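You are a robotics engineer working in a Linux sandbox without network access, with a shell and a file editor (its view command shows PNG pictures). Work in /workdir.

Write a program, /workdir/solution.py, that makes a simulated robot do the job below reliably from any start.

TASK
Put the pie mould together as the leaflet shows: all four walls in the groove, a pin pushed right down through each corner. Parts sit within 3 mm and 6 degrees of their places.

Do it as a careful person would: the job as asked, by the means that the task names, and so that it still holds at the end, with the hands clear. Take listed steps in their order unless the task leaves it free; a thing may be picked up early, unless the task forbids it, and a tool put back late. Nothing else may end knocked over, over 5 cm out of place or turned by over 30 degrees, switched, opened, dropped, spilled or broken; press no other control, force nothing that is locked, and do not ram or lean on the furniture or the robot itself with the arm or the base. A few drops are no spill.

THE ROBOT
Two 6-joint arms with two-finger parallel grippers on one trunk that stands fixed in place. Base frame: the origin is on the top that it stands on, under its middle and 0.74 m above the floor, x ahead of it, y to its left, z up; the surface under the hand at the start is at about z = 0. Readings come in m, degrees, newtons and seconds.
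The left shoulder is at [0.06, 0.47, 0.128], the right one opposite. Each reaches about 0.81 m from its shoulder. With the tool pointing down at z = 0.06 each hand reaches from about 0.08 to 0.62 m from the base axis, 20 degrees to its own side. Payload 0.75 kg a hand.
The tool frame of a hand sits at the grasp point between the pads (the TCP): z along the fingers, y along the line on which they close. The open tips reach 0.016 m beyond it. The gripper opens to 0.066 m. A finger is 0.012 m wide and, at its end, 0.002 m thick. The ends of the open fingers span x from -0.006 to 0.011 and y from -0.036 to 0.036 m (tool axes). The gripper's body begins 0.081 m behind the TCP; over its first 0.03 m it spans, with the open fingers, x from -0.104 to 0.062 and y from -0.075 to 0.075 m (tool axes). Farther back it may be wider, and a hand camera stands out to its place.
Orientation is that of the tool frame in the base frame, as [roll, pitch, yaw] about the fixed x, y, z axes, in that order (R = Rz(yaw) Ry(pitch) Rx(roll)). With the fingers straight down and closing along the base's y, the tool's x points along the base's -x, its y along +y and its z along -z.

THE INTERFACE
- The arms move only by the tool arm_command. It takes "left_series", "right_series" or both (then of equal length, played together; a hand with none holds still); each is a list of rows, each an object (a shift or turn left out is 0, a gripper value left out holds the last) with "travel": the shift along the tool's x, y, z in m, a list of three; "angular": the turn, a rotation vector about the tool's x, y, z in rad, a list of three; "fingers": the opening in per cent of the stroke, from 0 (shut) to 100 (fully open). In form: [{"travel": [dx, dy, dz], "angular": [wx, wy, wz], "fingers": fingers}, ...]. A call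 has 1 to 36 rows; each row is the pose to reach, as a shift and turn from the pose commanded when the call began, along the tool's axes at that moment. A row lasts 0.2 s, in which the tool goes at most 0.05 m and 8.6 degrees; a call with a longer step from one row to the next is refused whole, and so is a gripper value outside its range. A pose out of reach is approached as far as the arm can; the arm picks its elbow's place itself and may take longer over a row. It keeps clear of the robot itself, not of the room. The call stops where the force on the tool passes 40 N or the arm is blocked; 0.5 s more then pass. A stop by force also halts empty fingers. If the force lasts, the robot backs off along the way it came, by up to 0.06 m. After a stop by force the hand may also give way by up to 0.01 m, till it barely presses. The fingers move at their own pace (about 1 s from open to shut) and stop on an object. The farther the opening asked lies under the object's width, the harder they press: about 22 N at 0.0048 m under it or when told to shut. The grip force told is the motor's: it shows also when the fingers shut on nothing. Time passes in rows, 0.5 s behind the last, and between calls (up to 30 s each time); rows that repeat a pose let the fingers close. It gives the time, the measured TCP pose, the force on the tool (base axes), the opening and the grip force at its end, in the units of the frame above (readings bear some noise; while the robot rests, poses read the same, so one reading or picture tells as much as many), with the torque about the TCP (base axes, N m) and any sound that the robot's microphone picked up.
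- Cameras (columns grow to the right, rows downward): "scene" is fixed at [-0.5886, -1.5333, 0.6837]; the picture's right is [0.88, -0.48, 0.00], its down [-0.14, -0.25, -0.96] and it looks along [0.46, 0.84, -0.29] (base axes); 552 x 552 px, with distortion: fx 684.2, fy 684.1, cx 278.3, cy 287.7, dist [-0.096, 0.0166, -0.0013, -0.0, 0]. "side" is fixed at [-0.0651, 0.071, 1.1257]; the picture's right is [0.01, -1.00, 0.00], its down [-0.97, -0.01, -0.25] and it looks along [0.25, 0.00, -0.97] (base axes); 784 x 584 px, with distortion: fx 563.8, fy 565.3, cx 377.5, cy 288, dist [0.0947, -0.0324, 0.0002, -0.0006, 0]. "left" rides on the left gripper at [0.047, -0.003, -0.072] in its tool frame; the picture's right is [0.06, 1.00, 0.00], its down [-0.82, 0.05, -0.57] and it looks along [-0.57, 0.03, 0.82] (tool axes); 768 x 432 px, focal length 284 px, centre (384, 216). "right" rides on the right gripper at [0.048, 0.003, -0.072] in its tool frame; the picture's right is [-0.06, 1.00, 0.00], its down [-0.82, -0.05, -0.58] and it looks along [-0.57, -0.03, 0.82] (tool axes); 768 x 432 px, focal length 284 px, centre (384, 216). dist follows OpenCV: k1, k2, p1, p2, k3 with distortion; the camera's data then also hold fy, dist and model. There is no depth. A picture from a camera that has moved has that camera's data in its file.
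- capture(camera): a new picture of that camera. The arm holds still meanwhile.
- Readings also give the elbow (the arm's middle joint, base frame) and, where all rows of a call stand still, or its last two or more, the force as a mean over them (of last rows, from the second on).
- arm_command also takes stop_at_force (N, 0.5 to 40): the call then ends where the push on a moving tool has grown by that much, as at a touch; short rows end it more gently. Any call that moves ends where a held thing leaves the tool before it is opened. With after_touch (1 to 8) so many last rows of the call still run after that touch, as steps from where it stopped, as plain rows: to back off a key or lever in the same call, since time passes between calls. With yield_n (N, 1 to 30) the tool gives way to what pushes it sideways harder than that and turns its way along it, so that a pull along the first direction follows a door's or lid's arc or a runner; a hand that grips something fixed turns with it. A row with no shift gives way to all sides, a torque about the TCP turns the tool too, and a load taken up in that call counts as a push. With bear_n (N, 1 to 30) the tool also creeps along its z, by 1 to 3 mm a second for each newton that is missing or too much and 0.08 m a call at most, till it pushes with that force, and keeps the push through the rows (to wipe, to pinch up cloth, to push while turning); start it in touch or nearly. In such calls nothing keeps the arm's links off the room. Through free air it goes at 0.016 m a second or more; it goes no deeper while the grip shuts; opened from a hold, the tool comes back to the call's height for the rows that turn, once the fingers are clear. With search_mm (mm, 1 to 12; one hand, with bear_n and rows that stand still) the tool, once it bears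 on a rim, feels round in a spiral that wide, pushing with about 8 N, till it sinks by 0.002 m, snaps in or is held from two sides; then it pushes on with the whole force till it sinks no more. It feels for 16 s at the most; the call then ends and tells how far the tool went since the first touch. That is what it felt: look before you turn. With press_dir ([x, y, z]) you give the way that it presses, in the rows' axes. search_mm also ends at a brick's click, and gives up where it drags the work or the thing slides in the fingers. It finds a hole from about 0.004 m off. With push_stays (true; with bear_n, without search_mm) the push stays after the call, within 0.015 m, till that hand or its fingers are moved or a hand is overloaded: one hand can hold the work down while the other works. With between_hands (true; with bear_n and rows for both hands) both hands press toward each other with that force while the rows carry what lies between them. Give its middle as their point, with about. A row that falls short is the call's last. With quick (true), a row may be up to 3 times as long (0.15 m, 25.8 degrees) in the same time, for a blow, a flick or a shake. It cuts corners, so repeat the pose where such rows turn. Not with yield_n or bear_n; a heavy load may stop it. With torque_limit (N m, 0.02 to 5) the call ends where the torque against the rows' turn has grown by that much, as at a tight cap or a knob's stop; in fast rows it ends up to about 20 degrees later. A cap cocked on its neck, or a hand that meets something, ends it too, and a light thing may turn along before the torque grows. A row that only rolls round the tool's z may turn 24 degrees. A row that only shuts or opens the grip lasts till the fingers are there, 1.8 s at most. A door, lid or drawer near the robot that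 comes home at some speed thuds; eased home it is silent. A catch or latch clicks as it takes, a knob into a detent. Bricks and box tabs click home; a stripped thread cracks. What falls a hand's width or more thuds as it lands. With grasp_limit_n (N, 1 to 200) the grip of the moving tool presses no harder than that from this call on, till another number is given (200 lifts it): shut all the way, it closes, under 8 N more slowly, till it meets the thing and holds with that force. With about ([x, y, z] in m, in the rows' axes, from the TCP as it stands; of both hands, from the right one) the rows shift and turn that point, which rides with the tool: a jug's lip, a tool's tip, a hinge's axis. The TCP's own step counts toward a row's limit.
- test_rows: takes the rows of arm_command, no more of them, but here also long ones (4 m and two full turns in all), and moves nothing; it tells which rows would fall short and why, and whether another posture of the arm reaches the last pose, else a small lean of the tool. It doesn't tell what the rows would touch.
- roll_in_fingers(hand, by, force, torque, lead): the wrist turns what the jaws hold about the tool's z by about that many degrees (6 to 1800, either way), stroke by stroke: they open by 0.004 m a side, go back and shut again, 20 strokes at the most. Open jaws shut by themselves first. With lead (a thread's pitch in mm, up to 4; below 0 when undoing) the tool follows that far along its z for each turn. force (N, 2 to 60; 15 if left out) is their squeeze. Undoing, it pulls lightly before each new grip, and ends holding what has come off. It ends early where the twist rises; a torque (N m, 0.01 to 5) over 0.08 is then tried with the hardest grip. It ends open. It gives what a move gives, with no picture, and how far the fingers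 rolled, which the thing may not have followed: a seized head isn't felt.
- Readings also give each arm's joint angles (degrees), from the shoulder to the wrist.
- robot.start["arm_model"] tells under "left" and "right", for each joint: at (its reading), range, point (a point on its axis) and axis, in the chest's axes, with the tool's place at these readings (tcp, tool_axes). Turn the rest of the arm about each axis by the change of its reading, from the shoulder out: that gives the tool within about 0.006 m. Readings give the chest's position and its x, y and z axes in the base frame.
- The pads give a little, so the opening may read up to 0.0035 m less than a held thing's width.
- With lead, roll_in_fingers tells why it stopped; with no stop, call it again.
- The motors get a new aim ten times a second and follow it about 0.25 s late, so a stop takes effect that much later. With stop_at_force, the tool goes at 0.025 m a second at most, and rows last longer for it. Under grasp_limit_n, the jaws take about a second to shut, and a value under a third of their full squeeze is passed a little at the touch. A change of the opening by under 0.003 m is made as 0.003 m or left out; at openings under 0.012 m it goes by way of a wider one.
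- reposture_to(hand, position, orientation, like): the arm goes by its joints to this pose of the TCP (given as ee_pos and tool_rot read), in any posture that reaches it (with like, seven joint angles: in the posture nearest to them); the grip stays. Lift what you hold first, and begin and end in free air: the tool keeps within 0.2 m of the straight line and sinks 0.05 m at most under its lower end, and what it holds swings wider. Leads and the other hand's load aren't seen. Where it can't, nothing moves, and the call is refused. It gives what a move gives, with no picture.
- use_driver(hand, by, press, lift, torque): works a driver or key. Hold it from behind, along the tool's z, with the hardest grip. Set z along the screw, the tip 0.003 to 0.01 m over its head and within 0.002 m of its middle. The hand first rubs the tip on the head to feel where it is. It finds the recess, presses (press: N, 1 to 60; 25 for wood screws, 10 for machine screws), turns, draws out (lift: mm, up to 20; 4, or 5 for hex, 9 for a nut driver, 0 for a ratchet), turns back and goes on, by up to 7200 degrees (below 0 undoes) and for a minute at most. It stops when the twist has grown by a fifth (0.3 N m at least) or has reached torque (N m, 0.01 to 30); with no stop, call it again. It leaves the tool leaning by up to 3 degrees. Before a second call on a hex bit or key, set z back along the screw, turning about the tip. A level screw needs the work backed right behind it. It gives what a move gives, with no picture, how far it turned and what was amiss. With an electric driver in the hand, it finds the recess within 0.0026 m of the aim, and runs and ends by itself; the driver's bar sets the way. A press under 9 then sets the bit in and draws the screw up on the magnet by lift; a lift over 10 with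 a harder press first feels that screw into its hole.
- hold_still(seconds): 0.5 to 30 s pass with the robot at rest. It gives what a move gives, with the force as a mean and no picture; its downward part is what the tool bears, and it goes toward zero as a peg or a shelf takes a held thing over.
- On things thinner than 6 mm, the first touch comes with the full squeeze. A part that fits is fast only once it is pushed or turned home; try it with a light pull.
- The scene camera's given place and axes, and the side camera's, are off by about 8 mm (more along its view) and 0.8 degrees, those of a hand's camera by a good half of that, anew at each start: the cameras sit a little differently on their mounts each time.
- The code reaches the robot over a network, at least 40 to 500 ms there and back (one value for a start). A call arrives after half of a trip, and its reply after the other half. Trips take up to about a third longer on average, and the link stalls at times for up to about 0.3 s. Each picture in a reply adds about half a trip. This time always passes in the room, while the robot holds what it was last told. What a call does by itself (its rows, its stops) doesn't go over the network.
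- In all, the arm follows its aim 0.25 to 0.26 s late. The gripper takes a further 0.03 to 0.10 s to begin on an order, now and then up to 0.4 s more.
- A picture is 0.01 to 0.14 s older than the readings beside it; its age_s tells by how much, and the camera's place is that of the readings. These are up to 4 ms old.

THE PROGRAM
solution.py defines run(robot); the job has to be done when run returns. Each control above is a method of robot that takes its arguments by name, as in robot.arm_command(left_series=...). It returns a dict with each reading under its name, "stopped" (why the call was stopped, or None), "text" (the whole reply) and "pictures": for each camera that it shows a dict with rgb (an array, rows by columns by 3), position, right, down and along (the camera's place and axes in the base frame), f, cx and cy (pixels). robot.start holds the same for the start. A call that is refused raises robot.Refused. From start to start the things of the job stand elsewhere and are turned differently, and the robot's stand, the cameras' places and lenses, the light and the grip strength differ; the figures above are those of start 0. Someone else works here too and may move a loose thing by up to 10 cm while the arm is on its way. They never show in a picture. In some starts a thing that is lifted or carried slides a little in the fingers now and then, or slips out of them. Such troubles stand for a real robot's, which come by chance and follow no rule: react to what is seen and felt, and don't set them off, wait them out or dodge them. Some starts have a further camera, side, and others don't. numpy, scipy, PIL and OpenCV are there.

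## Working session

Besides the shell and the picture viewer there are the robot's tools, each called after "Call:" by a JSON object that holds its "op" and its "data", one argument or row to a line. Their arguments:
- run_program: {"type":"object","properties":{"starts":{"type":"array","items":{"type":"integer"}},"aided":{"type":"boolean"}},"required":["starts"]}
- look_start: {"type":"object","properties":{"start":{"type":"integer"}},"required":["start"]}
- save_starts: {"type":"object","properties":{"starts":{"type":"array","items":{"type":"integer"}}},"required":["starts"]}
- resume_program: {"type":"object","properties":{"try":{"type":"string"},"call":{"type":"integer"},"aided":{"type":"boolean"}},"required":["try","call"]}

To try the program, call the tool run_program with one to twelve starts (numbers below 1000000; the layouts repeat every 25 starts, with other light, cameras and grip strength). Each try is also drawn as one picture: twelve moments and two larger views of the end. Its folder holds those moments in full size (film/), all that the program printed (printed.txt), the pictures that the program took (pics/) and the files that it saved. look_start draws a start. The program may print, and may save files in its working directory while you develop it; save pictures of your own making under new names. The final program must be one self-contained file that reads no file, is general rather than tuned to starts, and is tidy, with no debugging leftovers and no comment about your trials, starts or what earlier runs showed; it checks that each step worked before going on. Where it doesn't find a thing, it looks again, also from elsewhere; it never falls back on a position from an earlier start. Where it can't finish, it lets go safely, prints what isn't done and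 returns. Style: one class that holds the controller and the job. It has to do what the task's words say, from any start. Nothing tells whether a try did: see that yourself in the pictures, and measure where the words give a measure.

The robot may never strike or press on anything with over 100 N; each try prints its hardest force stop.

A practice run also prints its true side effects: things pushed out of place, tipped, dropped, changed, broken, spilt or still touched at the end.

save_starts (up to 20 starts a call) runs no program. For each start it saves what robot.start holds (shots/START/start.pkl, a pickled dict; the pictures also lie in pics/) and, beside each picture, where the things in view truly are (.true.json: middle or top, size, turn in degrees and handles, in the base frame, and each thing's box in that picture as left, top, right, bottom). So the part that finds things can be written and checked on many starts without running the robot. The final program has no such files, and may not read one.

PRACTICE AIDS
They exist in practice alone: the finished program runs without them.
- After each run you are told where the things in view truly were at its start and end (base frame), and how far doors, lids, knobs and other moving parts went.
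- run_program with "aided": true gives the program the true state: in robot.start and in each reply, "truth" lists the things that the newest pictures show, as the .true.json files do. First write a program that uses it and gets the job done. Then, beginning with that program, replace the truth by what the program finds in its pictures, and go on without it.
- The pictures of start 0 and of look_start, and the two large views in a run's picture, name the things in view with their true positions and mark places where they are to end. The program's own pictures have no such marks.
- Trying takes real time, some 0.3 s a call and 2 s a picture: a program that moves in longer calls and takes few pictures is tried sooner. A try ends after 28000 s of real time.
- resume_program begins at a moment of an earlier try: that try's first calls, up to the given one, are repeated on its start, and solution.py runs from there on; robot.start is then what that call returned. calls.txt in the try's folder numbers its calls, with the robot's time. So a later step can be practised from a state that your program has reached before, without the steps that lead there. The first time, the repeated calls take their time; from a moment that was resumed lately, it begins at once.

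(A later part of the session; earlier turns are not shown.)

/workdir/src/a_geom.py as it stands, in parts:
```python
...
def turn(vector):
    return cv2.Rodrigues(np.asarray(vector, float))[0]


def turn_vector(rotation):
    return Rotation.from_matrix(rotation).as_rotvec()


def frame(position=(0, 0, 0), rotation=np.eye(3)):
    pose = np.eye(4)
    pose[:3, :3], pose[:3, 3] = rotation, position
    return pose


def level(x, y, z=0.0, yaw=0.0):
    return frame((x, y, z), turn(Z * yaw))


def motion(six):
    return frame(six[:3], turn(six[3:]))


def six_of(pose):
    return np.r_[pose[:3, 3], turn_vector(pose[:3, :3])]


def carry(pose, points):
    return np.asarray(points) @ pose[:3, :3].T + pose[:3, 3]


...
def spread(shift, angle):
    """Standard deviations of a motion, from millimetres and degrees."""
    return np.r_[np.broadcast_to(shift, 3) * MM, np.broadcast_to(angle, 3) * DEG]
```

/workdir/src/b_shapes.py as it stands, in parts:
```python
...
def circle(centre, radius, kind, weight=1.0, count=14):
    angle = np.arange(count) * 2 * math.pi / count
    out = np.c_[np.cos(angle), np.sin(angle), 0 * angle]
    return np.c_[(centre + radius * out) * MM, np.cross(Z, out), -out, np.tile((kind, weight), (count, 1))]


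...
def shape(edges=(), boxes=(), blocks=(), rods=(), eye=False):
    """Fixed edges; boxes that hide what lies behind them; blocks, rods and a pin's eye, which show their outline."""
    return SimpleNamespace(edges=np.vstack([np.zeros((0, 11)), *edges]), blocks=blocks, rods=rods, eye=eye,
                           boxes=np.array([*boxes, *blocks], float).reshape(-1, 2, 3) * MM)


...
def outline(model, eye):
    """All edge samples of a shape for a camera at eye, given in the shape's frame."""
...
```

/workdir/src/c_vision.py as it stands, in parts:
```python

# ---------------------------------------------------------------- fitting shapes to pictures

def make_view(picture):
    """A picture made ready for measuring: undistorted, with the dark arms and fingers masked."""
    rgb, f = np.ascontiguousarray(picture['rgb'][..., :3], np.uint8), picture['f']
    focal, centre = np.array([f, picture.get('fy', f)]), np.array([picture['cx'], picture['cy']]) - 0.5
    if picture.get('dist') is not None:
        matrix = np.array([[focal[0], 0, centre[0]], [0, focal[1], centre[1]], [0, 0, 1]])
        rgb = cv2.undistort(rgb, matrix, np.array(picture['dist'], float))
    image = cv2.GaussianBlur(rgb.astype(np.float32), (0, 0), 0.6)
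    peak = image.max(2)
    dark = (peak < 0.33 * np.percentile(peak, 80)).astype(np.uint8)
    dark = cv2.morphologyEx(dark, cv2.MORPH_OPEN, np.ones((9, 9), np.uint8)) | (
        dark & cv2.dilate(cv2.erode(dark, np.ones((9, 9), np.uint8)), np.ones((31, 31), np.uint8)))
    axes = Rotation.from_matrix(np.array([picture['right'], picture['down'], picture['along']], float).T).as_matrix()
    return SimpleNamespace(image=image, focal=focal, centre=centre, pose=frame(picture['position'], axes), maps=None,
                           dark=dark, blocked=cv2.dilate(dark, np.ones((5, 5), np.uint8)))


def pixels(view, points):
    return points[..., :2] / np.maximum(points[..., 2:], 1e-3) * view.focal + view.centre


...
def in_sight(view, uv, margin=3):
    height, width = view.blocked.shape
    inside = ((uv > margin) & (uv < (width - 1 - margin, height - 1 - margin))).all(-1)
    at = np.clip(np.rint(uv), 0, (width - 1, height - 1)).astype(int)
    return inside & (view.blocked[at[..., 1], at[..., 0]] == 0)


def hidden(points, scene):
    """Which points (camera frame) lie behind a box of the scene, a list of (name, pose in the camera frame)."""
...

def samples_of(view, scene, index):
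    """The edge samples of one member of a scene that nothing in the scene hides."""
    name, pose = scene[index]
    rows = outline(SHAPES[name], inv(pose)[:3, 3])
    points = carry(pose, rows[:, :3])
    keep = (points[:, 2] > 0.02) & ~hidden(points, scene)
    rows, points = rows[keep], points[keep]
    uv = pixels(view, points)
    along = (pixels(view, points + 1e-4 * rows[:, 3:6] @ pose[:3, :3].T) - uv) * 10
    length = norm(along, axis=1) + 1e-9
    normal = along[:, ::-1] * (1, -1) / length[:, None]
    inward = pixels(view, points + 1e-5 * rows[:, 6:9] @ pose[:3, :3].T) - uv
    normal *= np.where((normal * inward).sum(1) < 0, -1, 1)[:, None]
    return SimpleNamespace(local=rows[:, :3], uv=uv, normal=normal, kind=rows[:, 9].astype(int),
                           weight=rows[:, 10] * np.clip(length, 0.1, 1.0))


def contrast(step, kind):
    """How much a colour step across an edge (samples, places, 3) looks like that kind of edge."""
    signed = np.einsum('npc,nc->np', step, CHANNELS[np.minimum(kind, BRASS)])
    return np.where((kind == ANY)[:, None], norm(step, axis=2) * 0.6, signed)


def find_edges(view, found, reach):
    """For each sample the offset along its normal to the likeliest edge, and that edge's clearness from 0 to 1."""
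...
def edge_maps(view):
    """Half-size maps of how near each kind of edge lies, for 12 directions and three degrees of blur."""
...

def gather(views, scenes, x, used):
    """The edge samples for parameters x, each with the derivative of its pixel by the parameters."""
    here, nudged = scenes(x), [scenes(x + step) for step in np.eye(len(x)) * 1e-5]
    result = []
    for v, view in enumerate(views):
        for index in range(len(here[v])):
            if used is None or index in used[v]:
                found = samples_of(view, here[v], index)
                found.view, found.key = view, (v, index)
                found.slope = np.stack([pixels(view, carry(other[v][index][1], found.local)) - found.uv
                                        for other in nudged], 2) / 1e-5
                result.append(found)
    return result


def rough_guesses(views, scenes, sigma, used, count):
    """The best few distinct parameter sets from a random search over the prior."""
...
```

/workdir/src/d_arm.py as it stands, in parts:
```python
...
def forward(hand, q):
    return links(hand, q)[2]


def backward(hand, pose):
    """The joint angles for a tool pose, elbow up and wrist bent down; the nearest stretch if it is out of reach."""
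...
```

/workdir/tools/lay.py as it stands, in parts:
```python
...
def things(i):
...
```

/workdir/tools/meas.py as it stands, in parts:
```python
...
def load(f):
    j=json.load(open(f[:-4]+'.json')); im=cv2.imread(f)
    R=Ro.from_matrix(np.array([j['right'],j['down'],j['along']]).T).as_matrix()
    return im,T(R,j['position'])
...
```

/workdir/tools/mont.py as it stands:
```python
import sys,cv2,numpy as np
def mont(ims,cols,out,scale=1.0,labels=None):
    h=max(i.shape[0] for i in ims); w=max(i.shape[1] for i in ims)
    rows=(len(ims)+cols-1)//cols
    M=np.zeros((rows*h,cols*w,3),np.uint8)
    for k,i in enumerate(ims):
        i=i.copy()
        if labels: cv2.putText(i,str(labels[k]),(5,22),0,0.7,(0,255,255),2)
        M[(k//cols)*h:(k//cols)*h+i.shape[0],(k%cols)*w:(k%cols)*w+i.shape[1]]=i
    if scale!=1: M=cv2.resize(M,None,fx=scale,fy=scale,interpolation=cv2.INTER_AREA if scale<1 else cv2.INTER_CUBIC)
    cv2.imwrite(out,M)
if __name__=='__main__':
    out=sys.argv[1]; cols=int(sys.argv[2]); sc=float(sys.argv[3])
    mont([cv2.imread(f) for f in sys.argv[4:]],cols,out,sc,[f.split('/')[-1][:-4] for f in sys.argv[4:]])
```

View /workdir/view/m.png

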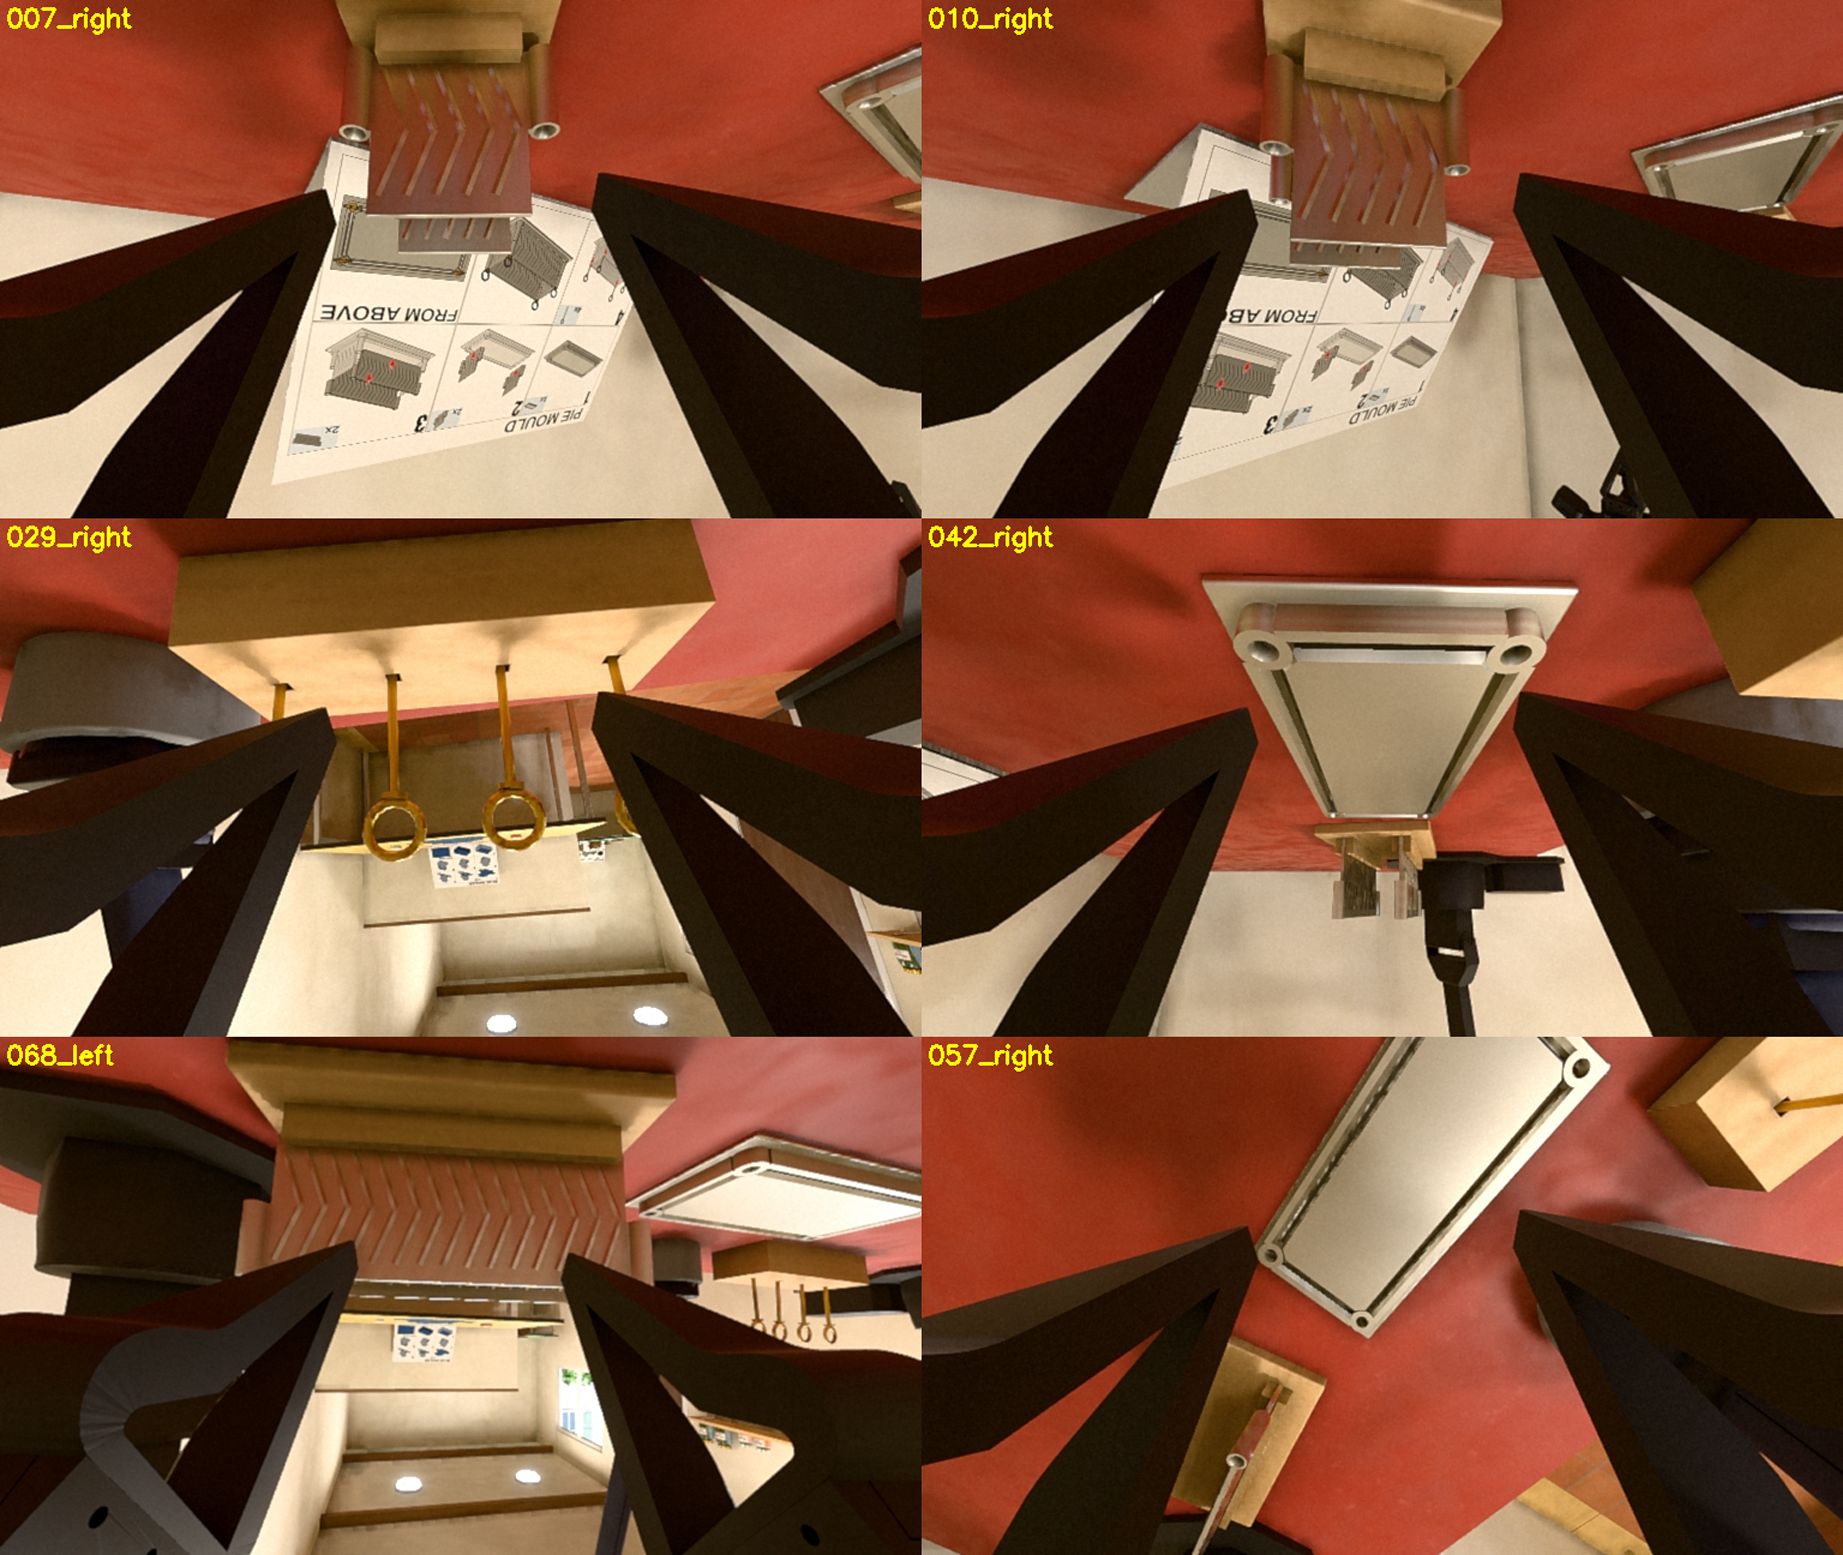

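View /workdir/view/m2.png

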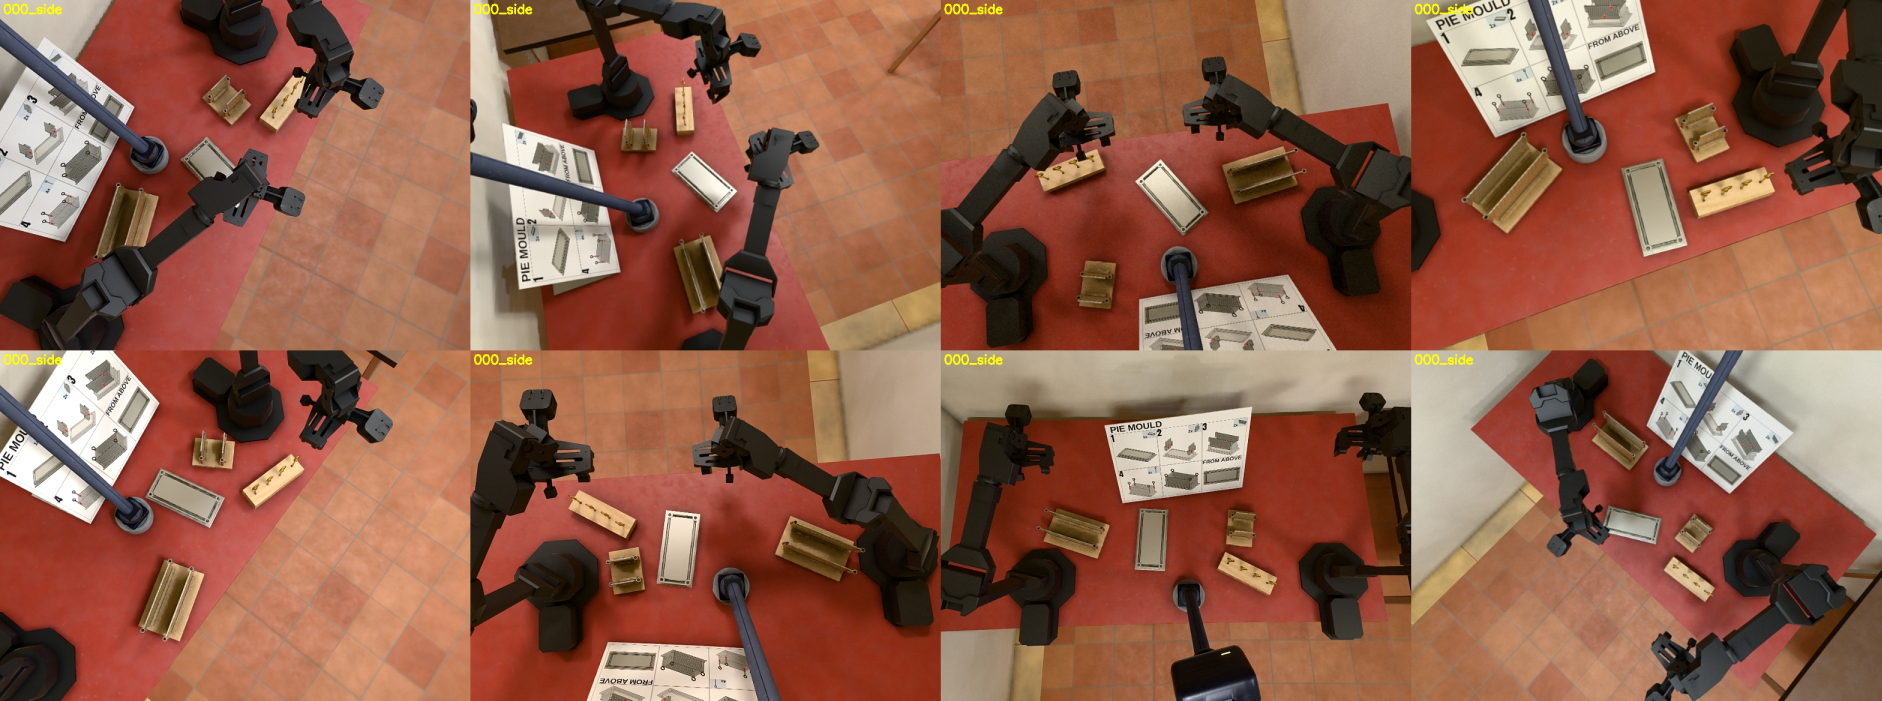

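```bash
cd /workdir; cp -r src /tmp/src_old; python3 - <<'E'
s=open('src/c_vision.py').read()
i=s.index('def samples_of'); j=s.index('def contrast')
s=s[:i]+'''def samples_of(view, pose, members, others):
    """The unhidden edge samples of members, a list of (name, pose within pose), and how they move with pose."""
    placed = [(name, pose @ within) for name, within in members]
    rows = []
    for name, at in placed:
        row = outline(SHAPES[name], inv(at)[:3, 3])
        rows.append(np.c_[carry(at, row[:, :3]), row[:, 3:6] @ at[:3, :3].T, row[:, 6:9] @ at[:3, :3].T, row[:, 9:]])
    rows = np.vstack(rows)
    rows = rows[(rows[:, 2] > 0.02) & (np.abs(pixels(view, rows[:, :3]) - view.centre) < view.centre + 40).all(1)]
    rows = rows[~hidden(rows[:, :3], placed + others)]
    points = rows[:, :3]
    lens = (np.eye(3)[:2] - (points[:, :2] / points[:, 2:])[..., None] * Z) * view.focal[:, None] / points[:, 2:, None]
    along, inward = np.einsum('nkc,nc->nk', lens, rows[:, 3:6]), np.einsum('nkc,nc->nk', lens, rows[:, 6:9])
    length = norm(along, axis=1) + 1e-9
    normal = along[:, ::-1] * (1, -1) / length[:, None]
    normal *= np.where((normal * inward).sum(1) < 0, -1, 1)[:, None]
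    shift = lens @ pose[:3, :3]
    return SimpleNamespace(uv=pixels(view, points), normal=normal, kind=rows[:, 9].astype(int),
                           weight=rows[:, 10] * np.clip(length * MM, 0.1, 1.0),
                           slope=np.concatenate([shift, np.cross(carry(inv(pose), points)[:, None], shift)], 2))


'''+s[j:]
i=s.index('def gather')
s=s[:i]+'''def rough_guesses(view, found, root, count):
    """The best few distinct motions, in units of the prior, from a random search over it."""
    random = np.random.default_rng(0)
    pick = random.random(len(found.uv)) * len(found.uv) < 260
    slope, weight = found.slope[pick] @ root, found.weight[pick]
    flat = slope.reshape(-1, 6)
    layer = found.kind[pick] * 12 + np.rint(np.arctan2(*found.normal[pick].T[::-1]) * 6 / math.pi).astype(int) % 12
    power, modes = np.linalg.eigh(flat.T @ flat / len(flat))
    swarm = random.normal(size=(5000, 6))
    swarm[0] = 0
    for blur, jitter in ((0, 4.0), (0, 2.5), (1, 1.5), (1, 1.0), (2, 0.0)):
        maps = edge_maps(view)[blur]
        limit = np.array(maps.shape[:0:-1]) - 1
        at = np.clip(np.rint((found.uv[pick] + np.tensordot(swarm, slope, (1, 2))) / 2 - 0.25), 0, limit).astype(np.int32)
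        inside = ((at > 0) & (at < limit)).all(2)
        score = np.where(inside, maps[layer, at[..., 1], at[..., 0]], 70) @ weight / 255 - 0.7 * (swarm ** 2).sum(1)
        swarm = swarm[np.argsort(-score)[:80]]
        if jitter:
            step = np.minimum(jitter / np.sqrt(np.maximum(power, 1e-9)), 0.5)
            swarm = np.r_[swarm, np.repeat(swarm, 20, 0) + (random.normal(size=(1600, 6)) * step) @ modes.T * 0.7]
    chosen = []
    for guess in swarm:
        if len(chosen) < count and all(np.sqrt(np.mean((flat @ (guess - other)) ** 2)) > 1.5 for other in chosen):
            chosen.append(guess)
    return chosen


def polish(view, pose, members, others, root, x, reaches):
    """Robust least squares on the distances between sampled and seen edges."""
    for reach in reaches:
        found = samples_of(view, pose @ motion(root @ x), members, others)
        offset, clear = find_edges(view, found, reach)
        rows, step = np.einsum('nkp,nk->np', found.slope, found.normal) @ root, 0 * x
        for _ in range(6):
            trust = clear * found.weight / (1 + ((offset - rows @ step) / (0.3 * reach)) ** 2) * EDGE_TRUST / reach
            firmness = rows.T @ (rows * trust[:, None]) + np.eye(6)
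            step = np.linalg.solve(firmness, rows.T @ (trust * offset) - x)
        x = x + step
    visible = found.weight * in_sight(view, found.uv)
    seen = visible.sum()
    match = (visible * clear * np.exp(-((offset - rows @ step) / 1.1) ** 2)).sum() / max(seen, 1e-6)
    return SimpleNamespace(x=x, pose=pose @ motion(root @ x), cover=root @ inv(firmness) @ root.T, seen=seen, match=match,
                           score=(match - 0.25) * seen - 1.5 * x @ x)


def fit(view, pose, members, others, cover):
    """Where a rigid group lies that is expected at pose (camera frame), give or take a motion of covariance cover."""
    root = np.linalg.cholesky(cover + 1e-12 * np.eye(6))
    found = samples_of(view, pose, members, others)
    starts = [np.zeros(6)] + (rough_guesses(view, found, root, 3) if len(found.uv) else [])
    best = max((polish(view, pose, members, others, root, x, (4, 3, 2)) for x in starts), key=lambda result: result.score)
    return polish(view, pose, members, others, root, best.x, (2, 1.5, 1.5))
'''
s=s.replace('''def make_view(picture):''','''EDGE_TRUST = 1.5


def make_view(picture):''').replace('''pictures

EDGE''','''pictures

EDGE''')
open('src/c_vision.py','w').write(s)
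E
cat > src/e_core.py <<'E'


# ---------------------------------------------------------------- the controller and the job

HANDS = ('left', 'right')
OTHER = {'left': 'right', 'right': 'left'}
STROKE = 0.066
FRICTION_BAND = np.radians([0.27, 0.68, 0.52, 0.27, 0.22, 0.3])
JOINT_ERROR = np.radians([1.5, 1.5, 2, 2.5, 2.5, 2.5])
POSTURE_ERROR = spread(1.3, 0.7)
STATION_ERROR = spread((25, 25, 0.1), (0.05, 0.05, 5))
NUDGE = spread((2, 2, 0), (0, 0, 1.2))


class MouldJob:
    """Keeps one joint estimate of the arms' errors and of all things' poses, and builds the mould with it."""

    def __init__(self, robot):
        self.robot = robot
        self.things, self.mean, self.cover = {}, np.zeros(0), np.zeros((0, 0))
        self.arms = {}
        for hand in HANDS:
            arm = self.arms[hand] = SimpleNamespace(bias=np.zeros(6), way=np.zeros(6), load=None)
            self.read(hand, robot.start)
            arm.aim = arm.q
            self.attach(hand + ' joints', None, frame(), JOINT_ERROR)
            self.attach(hand, hand + ' joints', frame(), POSTURE_ERROR)
            self.attach(hand + ' fingers', hand, frame(), np.zeros(6))

    # ------------------------------------------------------------ the estimate

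    def attach(self, name, parent, within, sigma, model=None, pivot=None):
        """Say that a thing lies at a pose within its parent, give or take a motion about the pivot."""
        if name not in self.things:
            self.things[name] = SimpleNamespace(at=np.arange(6) + len(self.mean), model=model)
            self.mean, self.cover = np.pad(self.mean, (0, 6)), np.pad(self.cover, (0, 6))
        thing = self.things[name]
        thing.parent, thing.before = parent, within if pivot is None else pivot
        thing.after = inv(thing.before) @ within
        self.mean[thing.at] = self.cover[thing.at] = self.cover[:, thing.at] = 0
        self.doubt(name, sigma)

    def doubt(self, name, sigma):
        at = self.things[name].at
        self.cover[at, at] += sigma ** 2

    def pose(self, name, state=None):
        state, thing = self.mean if state is None else state, self.things[name]
        if name.endswith(' joints'):
            hand = name.split()[0]
            return forward(hand, self.arms[hand].q + state[thing.at])
        within = thing.before @ motion(state[thing.at]) @ thing.after
        return within if thing.parent is None else self.pose(thing.parent, state) @ within

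    def between(self, origin, name, state=None):
        return inv(self.pose(origin, state)) @ self.pose(name, state)

    def lineage(self, name):
        return [] if name is None else [name] + self.lineage(self.things[name].parent)

    def sensitivity(self, origin, name):
        """How the pose of a thing, seen from another, changes with the state."""
        back, slope = inv(self.between(origin, name)), np.zeros((6, len(self.mean)))
        for link in set(self.lineage(origin)) ^ set(self.lineage(name)):
            for index in self.things[link].at:
                state = self.mean.copy()
                state[index] += 1e-4
                slope[:, index] = six_of(back @ self.between(origin, name, state)) / 1e-4
        return slope

    def observe(self, view, name, group=(), least=0.35):
        """Fit a thing, with a group of things that go with it, to a view; take the result in if it matches well."""
        pose, slope = self.between(view.camera, name), self.sensitivity(view.camera, name)
        expected = slope @ self.cover @ slope.T + np.diag(spread(0.1, 0.04) ** 2)
        members = [(self.things[member].model, self.between(name, member)) for member in (name, *group)]
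        others = [(thing.model, self.between(view.camera, other)) for other, thing in self.things.items()
                  if thing.model and other != name and other not in group]
        result = fit(view, pose, members, others, expected)
        result.good = result.match >= least and result.seen >= 8
        if result.good:
            gain = self.cover @ slope.T @ inv(expected)
            for _ in range(3):
                self.mean += gain @ six_of(inv(self.between(view.camera, name)) @ result.pose)
            self.cover -= gain @ (expected - result.cover) @ gain.T
        return result

    # ------------------------------------------------------------ the cameras

    def look(self, camera):
        view = make_view(self.robot.capture(camera=camera)['pictures'][camera])
        view.camera = camera + ' camera'
        if view.camera not in self.things:
            if camera in HANDS:
                mount = inv(forward(camera, self.arms[camera].q)) @ view.pose
                self.attach(view.camera, camera, mount, spread((4, 4, 9), 0.5))
            else:
                self.attach(view.camera, None, view.pose, spread((6, 6, 12), 0.8))
        return view

    def calibrate(self, hand):
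        """Find how the camera sits on the hand from the outline of the open fingers."""
        view = self.look(hand)
        view.blocked[:] = 0
        self.things[hand + ' fingers'].model = 'fingers'
        return self.observe(view, hand + ' fingers', least=0.5).good

    # ------------------------------------------------------------ moving

    def read(self, hand, reply):
        arm = self.arms[hand]
        rotation = Rotation.from_euler('xyz', reply[hand + '_tool_rot'], degrees=True).as_matrix()
        arm.q = backward(hand, frame(reply[hand + '_ee_pos'], rotation))
        arm.width, arm.force = reply[hand + '_width'], np.array(reply[hand + '_force'])

    def command(self, hand, aims, opening=None, **options):
        """Send rows of joint aims, and let the hand's own error fade with the way that it went."""
        arm, rows = self.arms[hand], []
        back, before = inv(forward(hand, arm.aim)), arm.q
        for aim in aims:
            step = six_of(back @ forward(hand, aim)).tolist()
            rows.append({'travel': step[:3], 'angular': step[3:]})
            if opening is not None:
                rows[-1]['fingers'] = min(100.0, 100 * opening / STROKE)
        reply = self.robot.arm_command(**{hand + '_series': rows}, **options)
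        self.read(hand, reply)
        arm.aim = arm.q + arm.bias if reply['stopped'] else aims[-1]
        kept, at = math.exp(-norm(arm.q - before) / 0.8), self.things[hand].at
        self.mean[at] *= kept
        self.cover[at] *= kept
        self.cover[:, at] *= kept
        self.doubt(hand, POSTURE_ERROR * math.sqrt(1 - kept ** 2) + spread(0.05, 0.03))
        return reply['stopped']

    def joints_for(self, hand, pose):
        """The joint readings at which the tool truly has a pose."""
        own = motion(self.mean[self.things[hand].at])
        return backward(hand, pose @ inv(own)) - self.mean[self.things[hand + ' joints'].at]

    def follow(self, hand, path, opening=None, free=True, **options):
        """Go through joint readings, leading each joint by its friction. In free air, learn from the miss."""
        arm, aims = self.arms[hand], []
        anchor, lead, moved = arm.q, arm.aim - arm.q, np.zeros(6, bool)
        for q in path:
            going = np.abs(q - anchor) > 0.05 * DEG
            arm.way = np.where(going, np.sign(q - anchor), arm.way)
            lead = np.where(going, arm.bias + arm.way * FRICTION_BAND, lead)
            anchor, moved = np.where(going, q, anchor), moved | going
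            aims.append(q + lead)
        for first in range(0, len(aims), 36):
            stopped = self.command(hand, aims[first:first + 36], opening, **options)
            if stopped:
                return stopped
        if free:
            arm.bias = np.where(moved, arm.aim - arm.q - arm.way * FRICTION_BAND, arm.bias)
        return None

    def line(self, hand, goal, pace=0.02):
        """Joint readings along a straight line of the tool, at most pace apart."""
        start = self.pose(hand)
        shift, swing = goal[:3, 3] - start[:3, 3], turn_vector(goal[:3, :3] @ start[:3, :3].T)
        count = int(max(norm(shift) / pace, norm(swing) / (5 * DEG))) + 1
        return [self.joints_for(hand, frame(start[:3, 3] + share * shift, turn(share * swing) @ start[:3, :3]))
                for share in np.arange(1, count + 1) / count]

    def miss(self, hand, goal, reach=0.0):
        """How far the tool is from a goal: the shift of a point reach beyond it, and 100 mm for each radian."""
        error = inv(goal) @ self.pose(hand)
        return norm(carry(error, Z * reach) - Z * reach) + 0.05 * norm(turn_vector(error[:3, :3]))

    def settle(self, hand, goal, within=1.0 * MM, reach=0.0, pace=0.02, opening=None):
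        """Go straight to a pose in free air, and correct till the readings put the tool there."""
        for _ in range(5):
            if self.follow(hand, self.line(hand, goal, pace), opening):
                return False
            if self.miss(hand, goal, reach) < within:
                return True
        return False

    def grip(self, hand, opening):
        self.command(hand, [self.arms[hand].aim] * 4, opening)
E
cat > tools/dv.py <<'E'
import sys,json,pickle,time,glob,os
sys.path.insert(0,'/workdir/tools')
from mont import mont
for _f in sorted(glob.glob('/workdir/src/[a-e]_*.py')): exec(compile(open(_f).read(),_f,'exec'))
np.set_printoptions(precision=2,suppress=True,linewidth=200)
def pic(f):
    j=json.load(open(f[:-4]+'.json')); j['rgb']=cv2.imread(f)[...,::-1]; return j
def canvas(view,sc=2):
    im=np.clip(view.image,0,255).astype('u1')[...,::-1].copy()
    im[view.blocked>0]=(im[view.blocked>0]*.7+(50,0,0)).astype('u1')
    return cv2.resize(im,None,fx=sc,fy=sc,interpolation=cv2.INTER_CUBIC)
def dots(im,view,pose,members,others,sc=2):
    s=samples_of(view,pose,members,others); o,c=find_edges(view,s,1.5)
    for u,oo,cc,v in zip(s.uv,o,c,in_sight(view,s.uv)):
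        if v:
            u=(u+.5)*sc-.5
            cv2.circle(im,(int(u[0]*8),int(u[1]*8)),7,(0,255,0) if cc>.25 and abs(oo)<1 else (255,0,255),-1,cv2.LINE_AA,3)
    return im
def mm(six): return np.r_[six[:3]*1000,six[3:]/DEG].round(2)
def rpose(r,h): return frame(r[h+'_ee_pos'],Rotation.from_euler('xyz',r[h+'_tool_rot'],degrees=True).as_matrix())
def down(yaw,tilt=0): return turn(Z*yaw*DEG)@turn(-Y*tilt*DEG)@np.diag([-1.,1,-1])
E
cat > tools/xl3.py <<'E'
from dv import *
class Dev(MouldJob):
    n=0
    def observe(s,view,name,group=(),least=.35):
        before=s.between(view.camera,name); t=time.time()
        r=MouldJob.observe(s,view,name,group,least)
        if not hasattr(view,'im'): s.n+=1; view.im=canvas(view); view.n=s.n
        members=[(s.things[m].model,s.between(name,m)) for m in (name,*group)]
        others=[(t_.model,s.between(view.camera,o)) for o,t_ in s.things.items() if t_.model and o!=name and o not in group]
        dots(view.im,view,r.pose,members,others); cv2.imwrite(f'o{view.n:03d}.jpg',view.im)
        print(f'  o{view.n} {view.camera[0]} {name} m {r.match:.2f} n {r.seen:.0f} |x| {norm(r.x):.1f} d',mm(six_of(inv(before)@r.pose)),'sd',mm(np.sqrt(np.diag(r.cover))),f'{time.time()-t:.1f}s')
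        return r
    def follow(s,hand,path,*a,**k):
        r=MouldJob.follow(s,hand,path,*a,**k); A=s.arms[hand]; P=forward(hand,A.q); G=forward(hand,path[-1])
        print(f'    f {hand[0]} {len(path)} err',mm(np.r_[P[:3,3]-G[:3,3],turn_vector(P[:3,:3]@G[:3,:3].T)]).round(1),'dq',((A.q-path[-1])/DEG),A.force,A.width,r or '')
        return r
    def stations(s,L):
        from lay import things
        t=things(L)
        for n,k in (('base','mould base'),('narrow rack',)*2,('wide rack',)*2,('pin block',)*2):
            s.attach(n,None,level(*t[k][0]['centre'][:2],0,t[k][0]['yaw']*DEG) if k in t else level(.034,-.169,0,-95*DEG),STATION_ERROR*.3,n)
        for i,y in enumerate((1,-1)):
            s.attach(f'short {i}','narrow rack',level(0,y*.03,.012),spread((1.5,.5,.2),(1.5,.2,1)),'short wall')
            s.attach(f'long {i}','wide rack',level(0,y*.03,.012),spread((1.5,.5,.2),(1.5,.2,.5)),'long wall')
        for i,x in enumerate(BLOCK_HOLES): s.attach(f'pin {i}','pin block',level(x*MM,0,.006),spread((1,1,.2),(2,2,5)),'pin')
    def kids(s,n): return [k for k,t in s.things.items() if t.parent==n and t.model]
    def go(s,h,p,R,**k): return s.settle(h,frame(p,R),**{'within':.003,'pace':.03,**k})
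    def truth(s,name,c='side'):
        t=[(x['centre'],x['yaw'],x['tilt']) for x in s.robot.capture(camera=c).get('truth',[]) if x['name']==name]; print('truth',name,t); return t
E
cat > solution.py <<'E'
import sys; sys.path.insert(0,'/workdir/tools')
from xl3 import *
def run(robot):
    s=Dev(robot); h='right'
    for k in HANDS: s.calibrate(k)
    s.stations(0)
    s.go(h,[.25,-.33,.2],down(90))
    w='short 1'; G=lambda z: s.pose(w)@frame((0,0,z),down(180))
    print(s.pose(w), G(.1))
    s.settle(h,G(.14),.003); v=s.look(h); s.observe(v,'narrow rack',s.kids('narrow rack'))
    s.settle(h,G(.105),opening=.04); v=s.look(h); s.observe(v,'narrow rack',s.kids('narrow rack')); s.observe(v,w)
    s.settle(h,G(.078)); v=s.look(h); s.observe(v,'narrow rack',s.kids('narrow rack')); s.observe(v,w)
    s.settle(h,G(.078))
    s.grip(h,0); s.grip(h,0); print('width',s.arms[h].width); s.doubt(w,spread(1,1)); s.doubt(h,spread(.5,.3)); s.doubt('narrow rack',NUDGE)
    v=s.look(h); s.observe(v,'narrow rack'); s.observe(v,w)
    print('in hand',mm(six_of(s.between(h,w)@frame((0,0,.078),down(180)))))
    s.attach(w,h,s.between(h,w),spread((2,.5,2),(.7,2,.7)),pivot=frame()); s.doubt(h,spread(.5,.3))
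    s.follow(h,s.line(h,frame(Z*.11)@s.pose(h),.01),free=False)
    s.truth('short mould wall')
    v=s.look(h); s.observe(v,w)
    s.go('left',[.25,.25,.25],down(-90))
    s.go('left',[.2,.13,.16],down(-90,30))
    v=s.look('left'); s.observe(v,'base')
    s.go(h,[.2,-.15,.19],down(90)); s.go(h,[.16,-.075,.16],down(0))
    v=s.look('left'); s.observe(v,'base'); s.observe(v,w)
    v=s.look(h); s.observe(v,'base'); s.observe(v,w)
    seat=level(-.092,0,.004,-90*DEG)
    def T(dz):
        a=[s.pose('base')@seat@level(0,0,dz,k*math.pi)@s.between(w,h) for k in (0,1)]
        return min(a,key=lambda g:s.miss(h,g))
    for dz in (.03,.016,.016):
        s.settle(h,T(dz),.0008,.07)
        for c in HANDS:
            v=s.look(c); s.observe(v,'base'); s.observe(v,w)
        print('REL',mm(six_of(inv(T(dz))@s.pose(h))), 'in hand',mm(six_of(s.between(h,w)@frame((0,0,.078),down(180)))))
    s.truth('short mould wall'); s.truth('mould base')
    s.settle(h,T(.014),.0008,.07)
    for dz in (.008,.002,-.003):
        s.follow(h,s.line(h,T(dz),.002),free=False); s.doubt('base',NUDGE); s.doubt(h,spread(.5,.3))
        v=s.look('left'); s.observe(v,'base'); s.observe(v,w)
        print('REL',mm(six_of(inv(seat)@s.between('base',w))))
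    s.attach(w,'base',s.between('base',w),spread((2,1,2),(2,2,2)))
    s.grip(h,.02); s.follow(h,s.line(h,frame(Z*.06)@s.pose(h),.01))
    for c in HANDS:
        v=s.look(c); s.observe(v,'base'); s.observe(v,w)
    print('REL',mm(six_of(inv(seat)@s.between('base',w))))
    print([s.mean[s.things[k+' joints'].at]/DEG for k in HANDS])
E
```

```text
(no output)
```

Call:
{"op": "run_program", "data": {
  "starts": [0],
  "aided": true
}}

```text
start 0: the program ran to its end; ended at 74 s after 76 calls; force stops 0; side effects: none; picture: runs/007_start0/film.png
truly, at the start (base frame, m): mould base middle [0.159, 0.019, 0.007], turned 88.0 degrees; short mould wall middle [0.26, -0.29, 0.052], turned -61.0 degrees; long mould wall middle [0.132, 0.275, 0.052], turned -81.0 degrees; short mould wall middle [0.312, -0.261, 0.052], turned -61.0 degrees; long mould wall middle [0.191, 0.285, 0.052], turned -81.0 degrees; corner pin middle [0.042, -0.1, 0.058], turned -95.0 degrees; corner pin middle [0.035, -0.145, 0.058], turned -95.0 degrees; corner pin middle [0.031, -0.19, 0.058], turned -95.0 degrees; corner pin middle [0.027, -0.237, 0.058], turned -95.0 degrees; narrow rack middle [0.286, -0.276, 0.015], turned -61.0 degrees; wide rack middle [0.161, 0.28, 0.015], turned -81.0 degrees; leaflet middle [0.491, -0.119, 0.133], turned -94.0 degrees
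truly, at the end (base frame, m): mould base middle [0.159, 0.019, 0.007], turned 88.0 degrees; short mould wall middle [0.156, -0.069, 0.044], turned 178.0 degrees; long mould wall middle [0.132, 0.275, 0.052], turned -81.0 degrees; short mould wall middle [0.31, -0.263, 0.052], turned -61.0 degrees; long mould wall middle [0.191, 0.285, 0.052], turned -81.0 degrees; corner pin middle [0.042, -0.1, 0.058], turned -95.0 degrees; corner pin middle [0.035, -0.145, 0.058], turned -95.0 degrees; corner pin middle [0.031, -0.19, 0.058], turned -95.0 degrees; corner pin middle [0.027, -0.237, 0.058], turned -95.0 degrees; pin block middle [0.034, -0.169, 0.018], turned -95.0 degrees; wide rack middle [0.161, 0.28, 0.015], turned -81.0 degrees; narrow rack middle [0.283, -0.277, 0.015], turned -61.0 degrees; leaflet middle [0.491, -0.119, 0.133], turned -94.0 degrees
 mould base [([0.159, 0.019, 0.007], 88.0, 0)]
    f r 1 err [ 1.   0.2 -1.5  0.4 -0.1 -0.1] dq [-0.14 -0.06  0.4   0.03 -0.73 -0.08] [0.7 0.  0.5] 0.0022 
    f r 1 err [-0.4 -0.2  0.3 -0.2  0.   0. ] dq [ 0.05  0.05 -0.14 -0.01  0.28  0.05] [-0.3 -2.7 -0.8] 0.0022 
    f r 1 err [ 0.4  1.  -0.1  0.1 -0.2  0. ] dq [ 0.1   0.09 -0.13 -0.23 -0.14  0.16] [0.7 0.2 0.9] 0.0022 
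    f r 1 err [-0.6 -1.  -0.3 -0.5  0.1  0. ] dq [ 0.08  0.12 -0.12 -0.06  0.48  0.08] [ 0.4  2.9 -1.4] 0.0022 
    f r 1 err [-0.8  1.1  0.6  0.3  0.2 -0. ] dq [-0.01 -0.03 -0.06  0.35 -0.15 -0.15] [ 0.   2.8 -0.8] 0.0022 
    f r 4 err [ 2.3  0.6  1.2  0.2 -0.2 -0. ] dq [-0.22 -0.05 -0.18 -0.16 -0.03 -0.13] [-0.9  0.   3. ] 0.0022 
  o17 l base m 0.64 n 242 |x| 0.6 d [ 0.23 -0.49 -0.1  -0.01 -0.01  0.14] sd [0.23 0.11 0.19 0.14 0.08 0.09] 0.4s
  o17 l short 1 m 0.41 n 60 |x| 0.6 d [-0.65  0.04 -0.12  0.04  0.05  0.01] sd [0.56 1.07 0.48 0.54 0.43 0.51] 0.1s
REL [  2.44   0.71   9.21  -0.36  -0.27 179.85]
    f r 4 err [ 0.2 -0.1 -0.8 -0.3 -0.1 -0.4] dq [ 0.05  0.21 -0.15 -0.19  0.21  0.49] [-0.4 -1.1  1.5] 0.0022 
  o18 l base m 0.65 n 234 |x| 0.4 d [ 0.02 -0.09 -0.07 -0.02 -0.    0.03] sd [0.22 0.11 0.18 0.13 0.08 0.09] 0.4s
  o18 l short 1 m 0.45 n 60 |x| 0.6 d [-0.41  0.03 -0.12  0.05 -0.01  0.01] sd [0.52 1.18 0.52 0.62 0.43 0.59] 0.3s
REL [  0.64  -0.56   1.18  -0.13   0.55 179.63]
    f r 3 err [ 0.7  1.1  2.6 -0.1 -0.1 -0.2] dq [ 0.02  0.04 -0.59 -0.19  0.57  0.36] [-1.2 -1.6  7.9] 0.0022 
  o19 l base m 0.65 n 225 |x| 0.4 d [ 0.05 -0.02 -0.06 -0.02 -0.01 -0.01] sd [0.22 0.11 0.17 0.13 0.07 0.1 ] 0.9s
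  o19 l short 1 m 0.44 n 59 |x| 0.2 d [-0.13  0.12 -0.07  0.08  0.    0.01] sd [0.51 1.25 0.55 0.67 0.44 0.65] 0.4s
REL [  1.01   0.95  -0.43  -0.24   0.22 179.77]
    f r 6 err [-0.8  1.4  2.6  0.2 -0.  -0.4] dq [ 0.14 -0.07 -0.41  0.03  0.21  0.54] [ 0.7 -0.1 -1.6] 0.0202 
  o20 l base m 0.66 n 226 |x| 0.7 d [ 0.06 -0.08 -0.07 -0.01 -0.   -0.  ] sd [0.18 0.09 0.16 0.12 0.07 0.07] 0.7s
  o20 l short 1 m 0.46 n 77 |x| 1.2 d [ 0.29 -0.21 -1.37  1.72 -0.7   0.06] sd [0.69 0.95 0.92 1.48 0.8  1.51] 0.2s
  o21 r base m 0.63 n 223 |x| 1.3 d [-0.61 -0.99 -0.26  0.26  0.11 -0.17] sd [0.13 0.1  0.28 0.23 0.22 0.08] 0.4s
  o21 r short 1 m 0.51 n 79 |x| 2.2 d [-0.19  0.51  1.3   2.63  0.75  0.66] sd [0.44 0.45 0.44 0.35 0.41 0.23] 0.1s
REL [   0.94    0.68   -0.63    0.22   -6.93 -179.33]
[array([ 2.63, -0.54, -1.2 , -3.51,  6.46,  1.57]), array([ 1.99,  1.78, -1.05, -3.87, -0.96,  2.2 ])]
```

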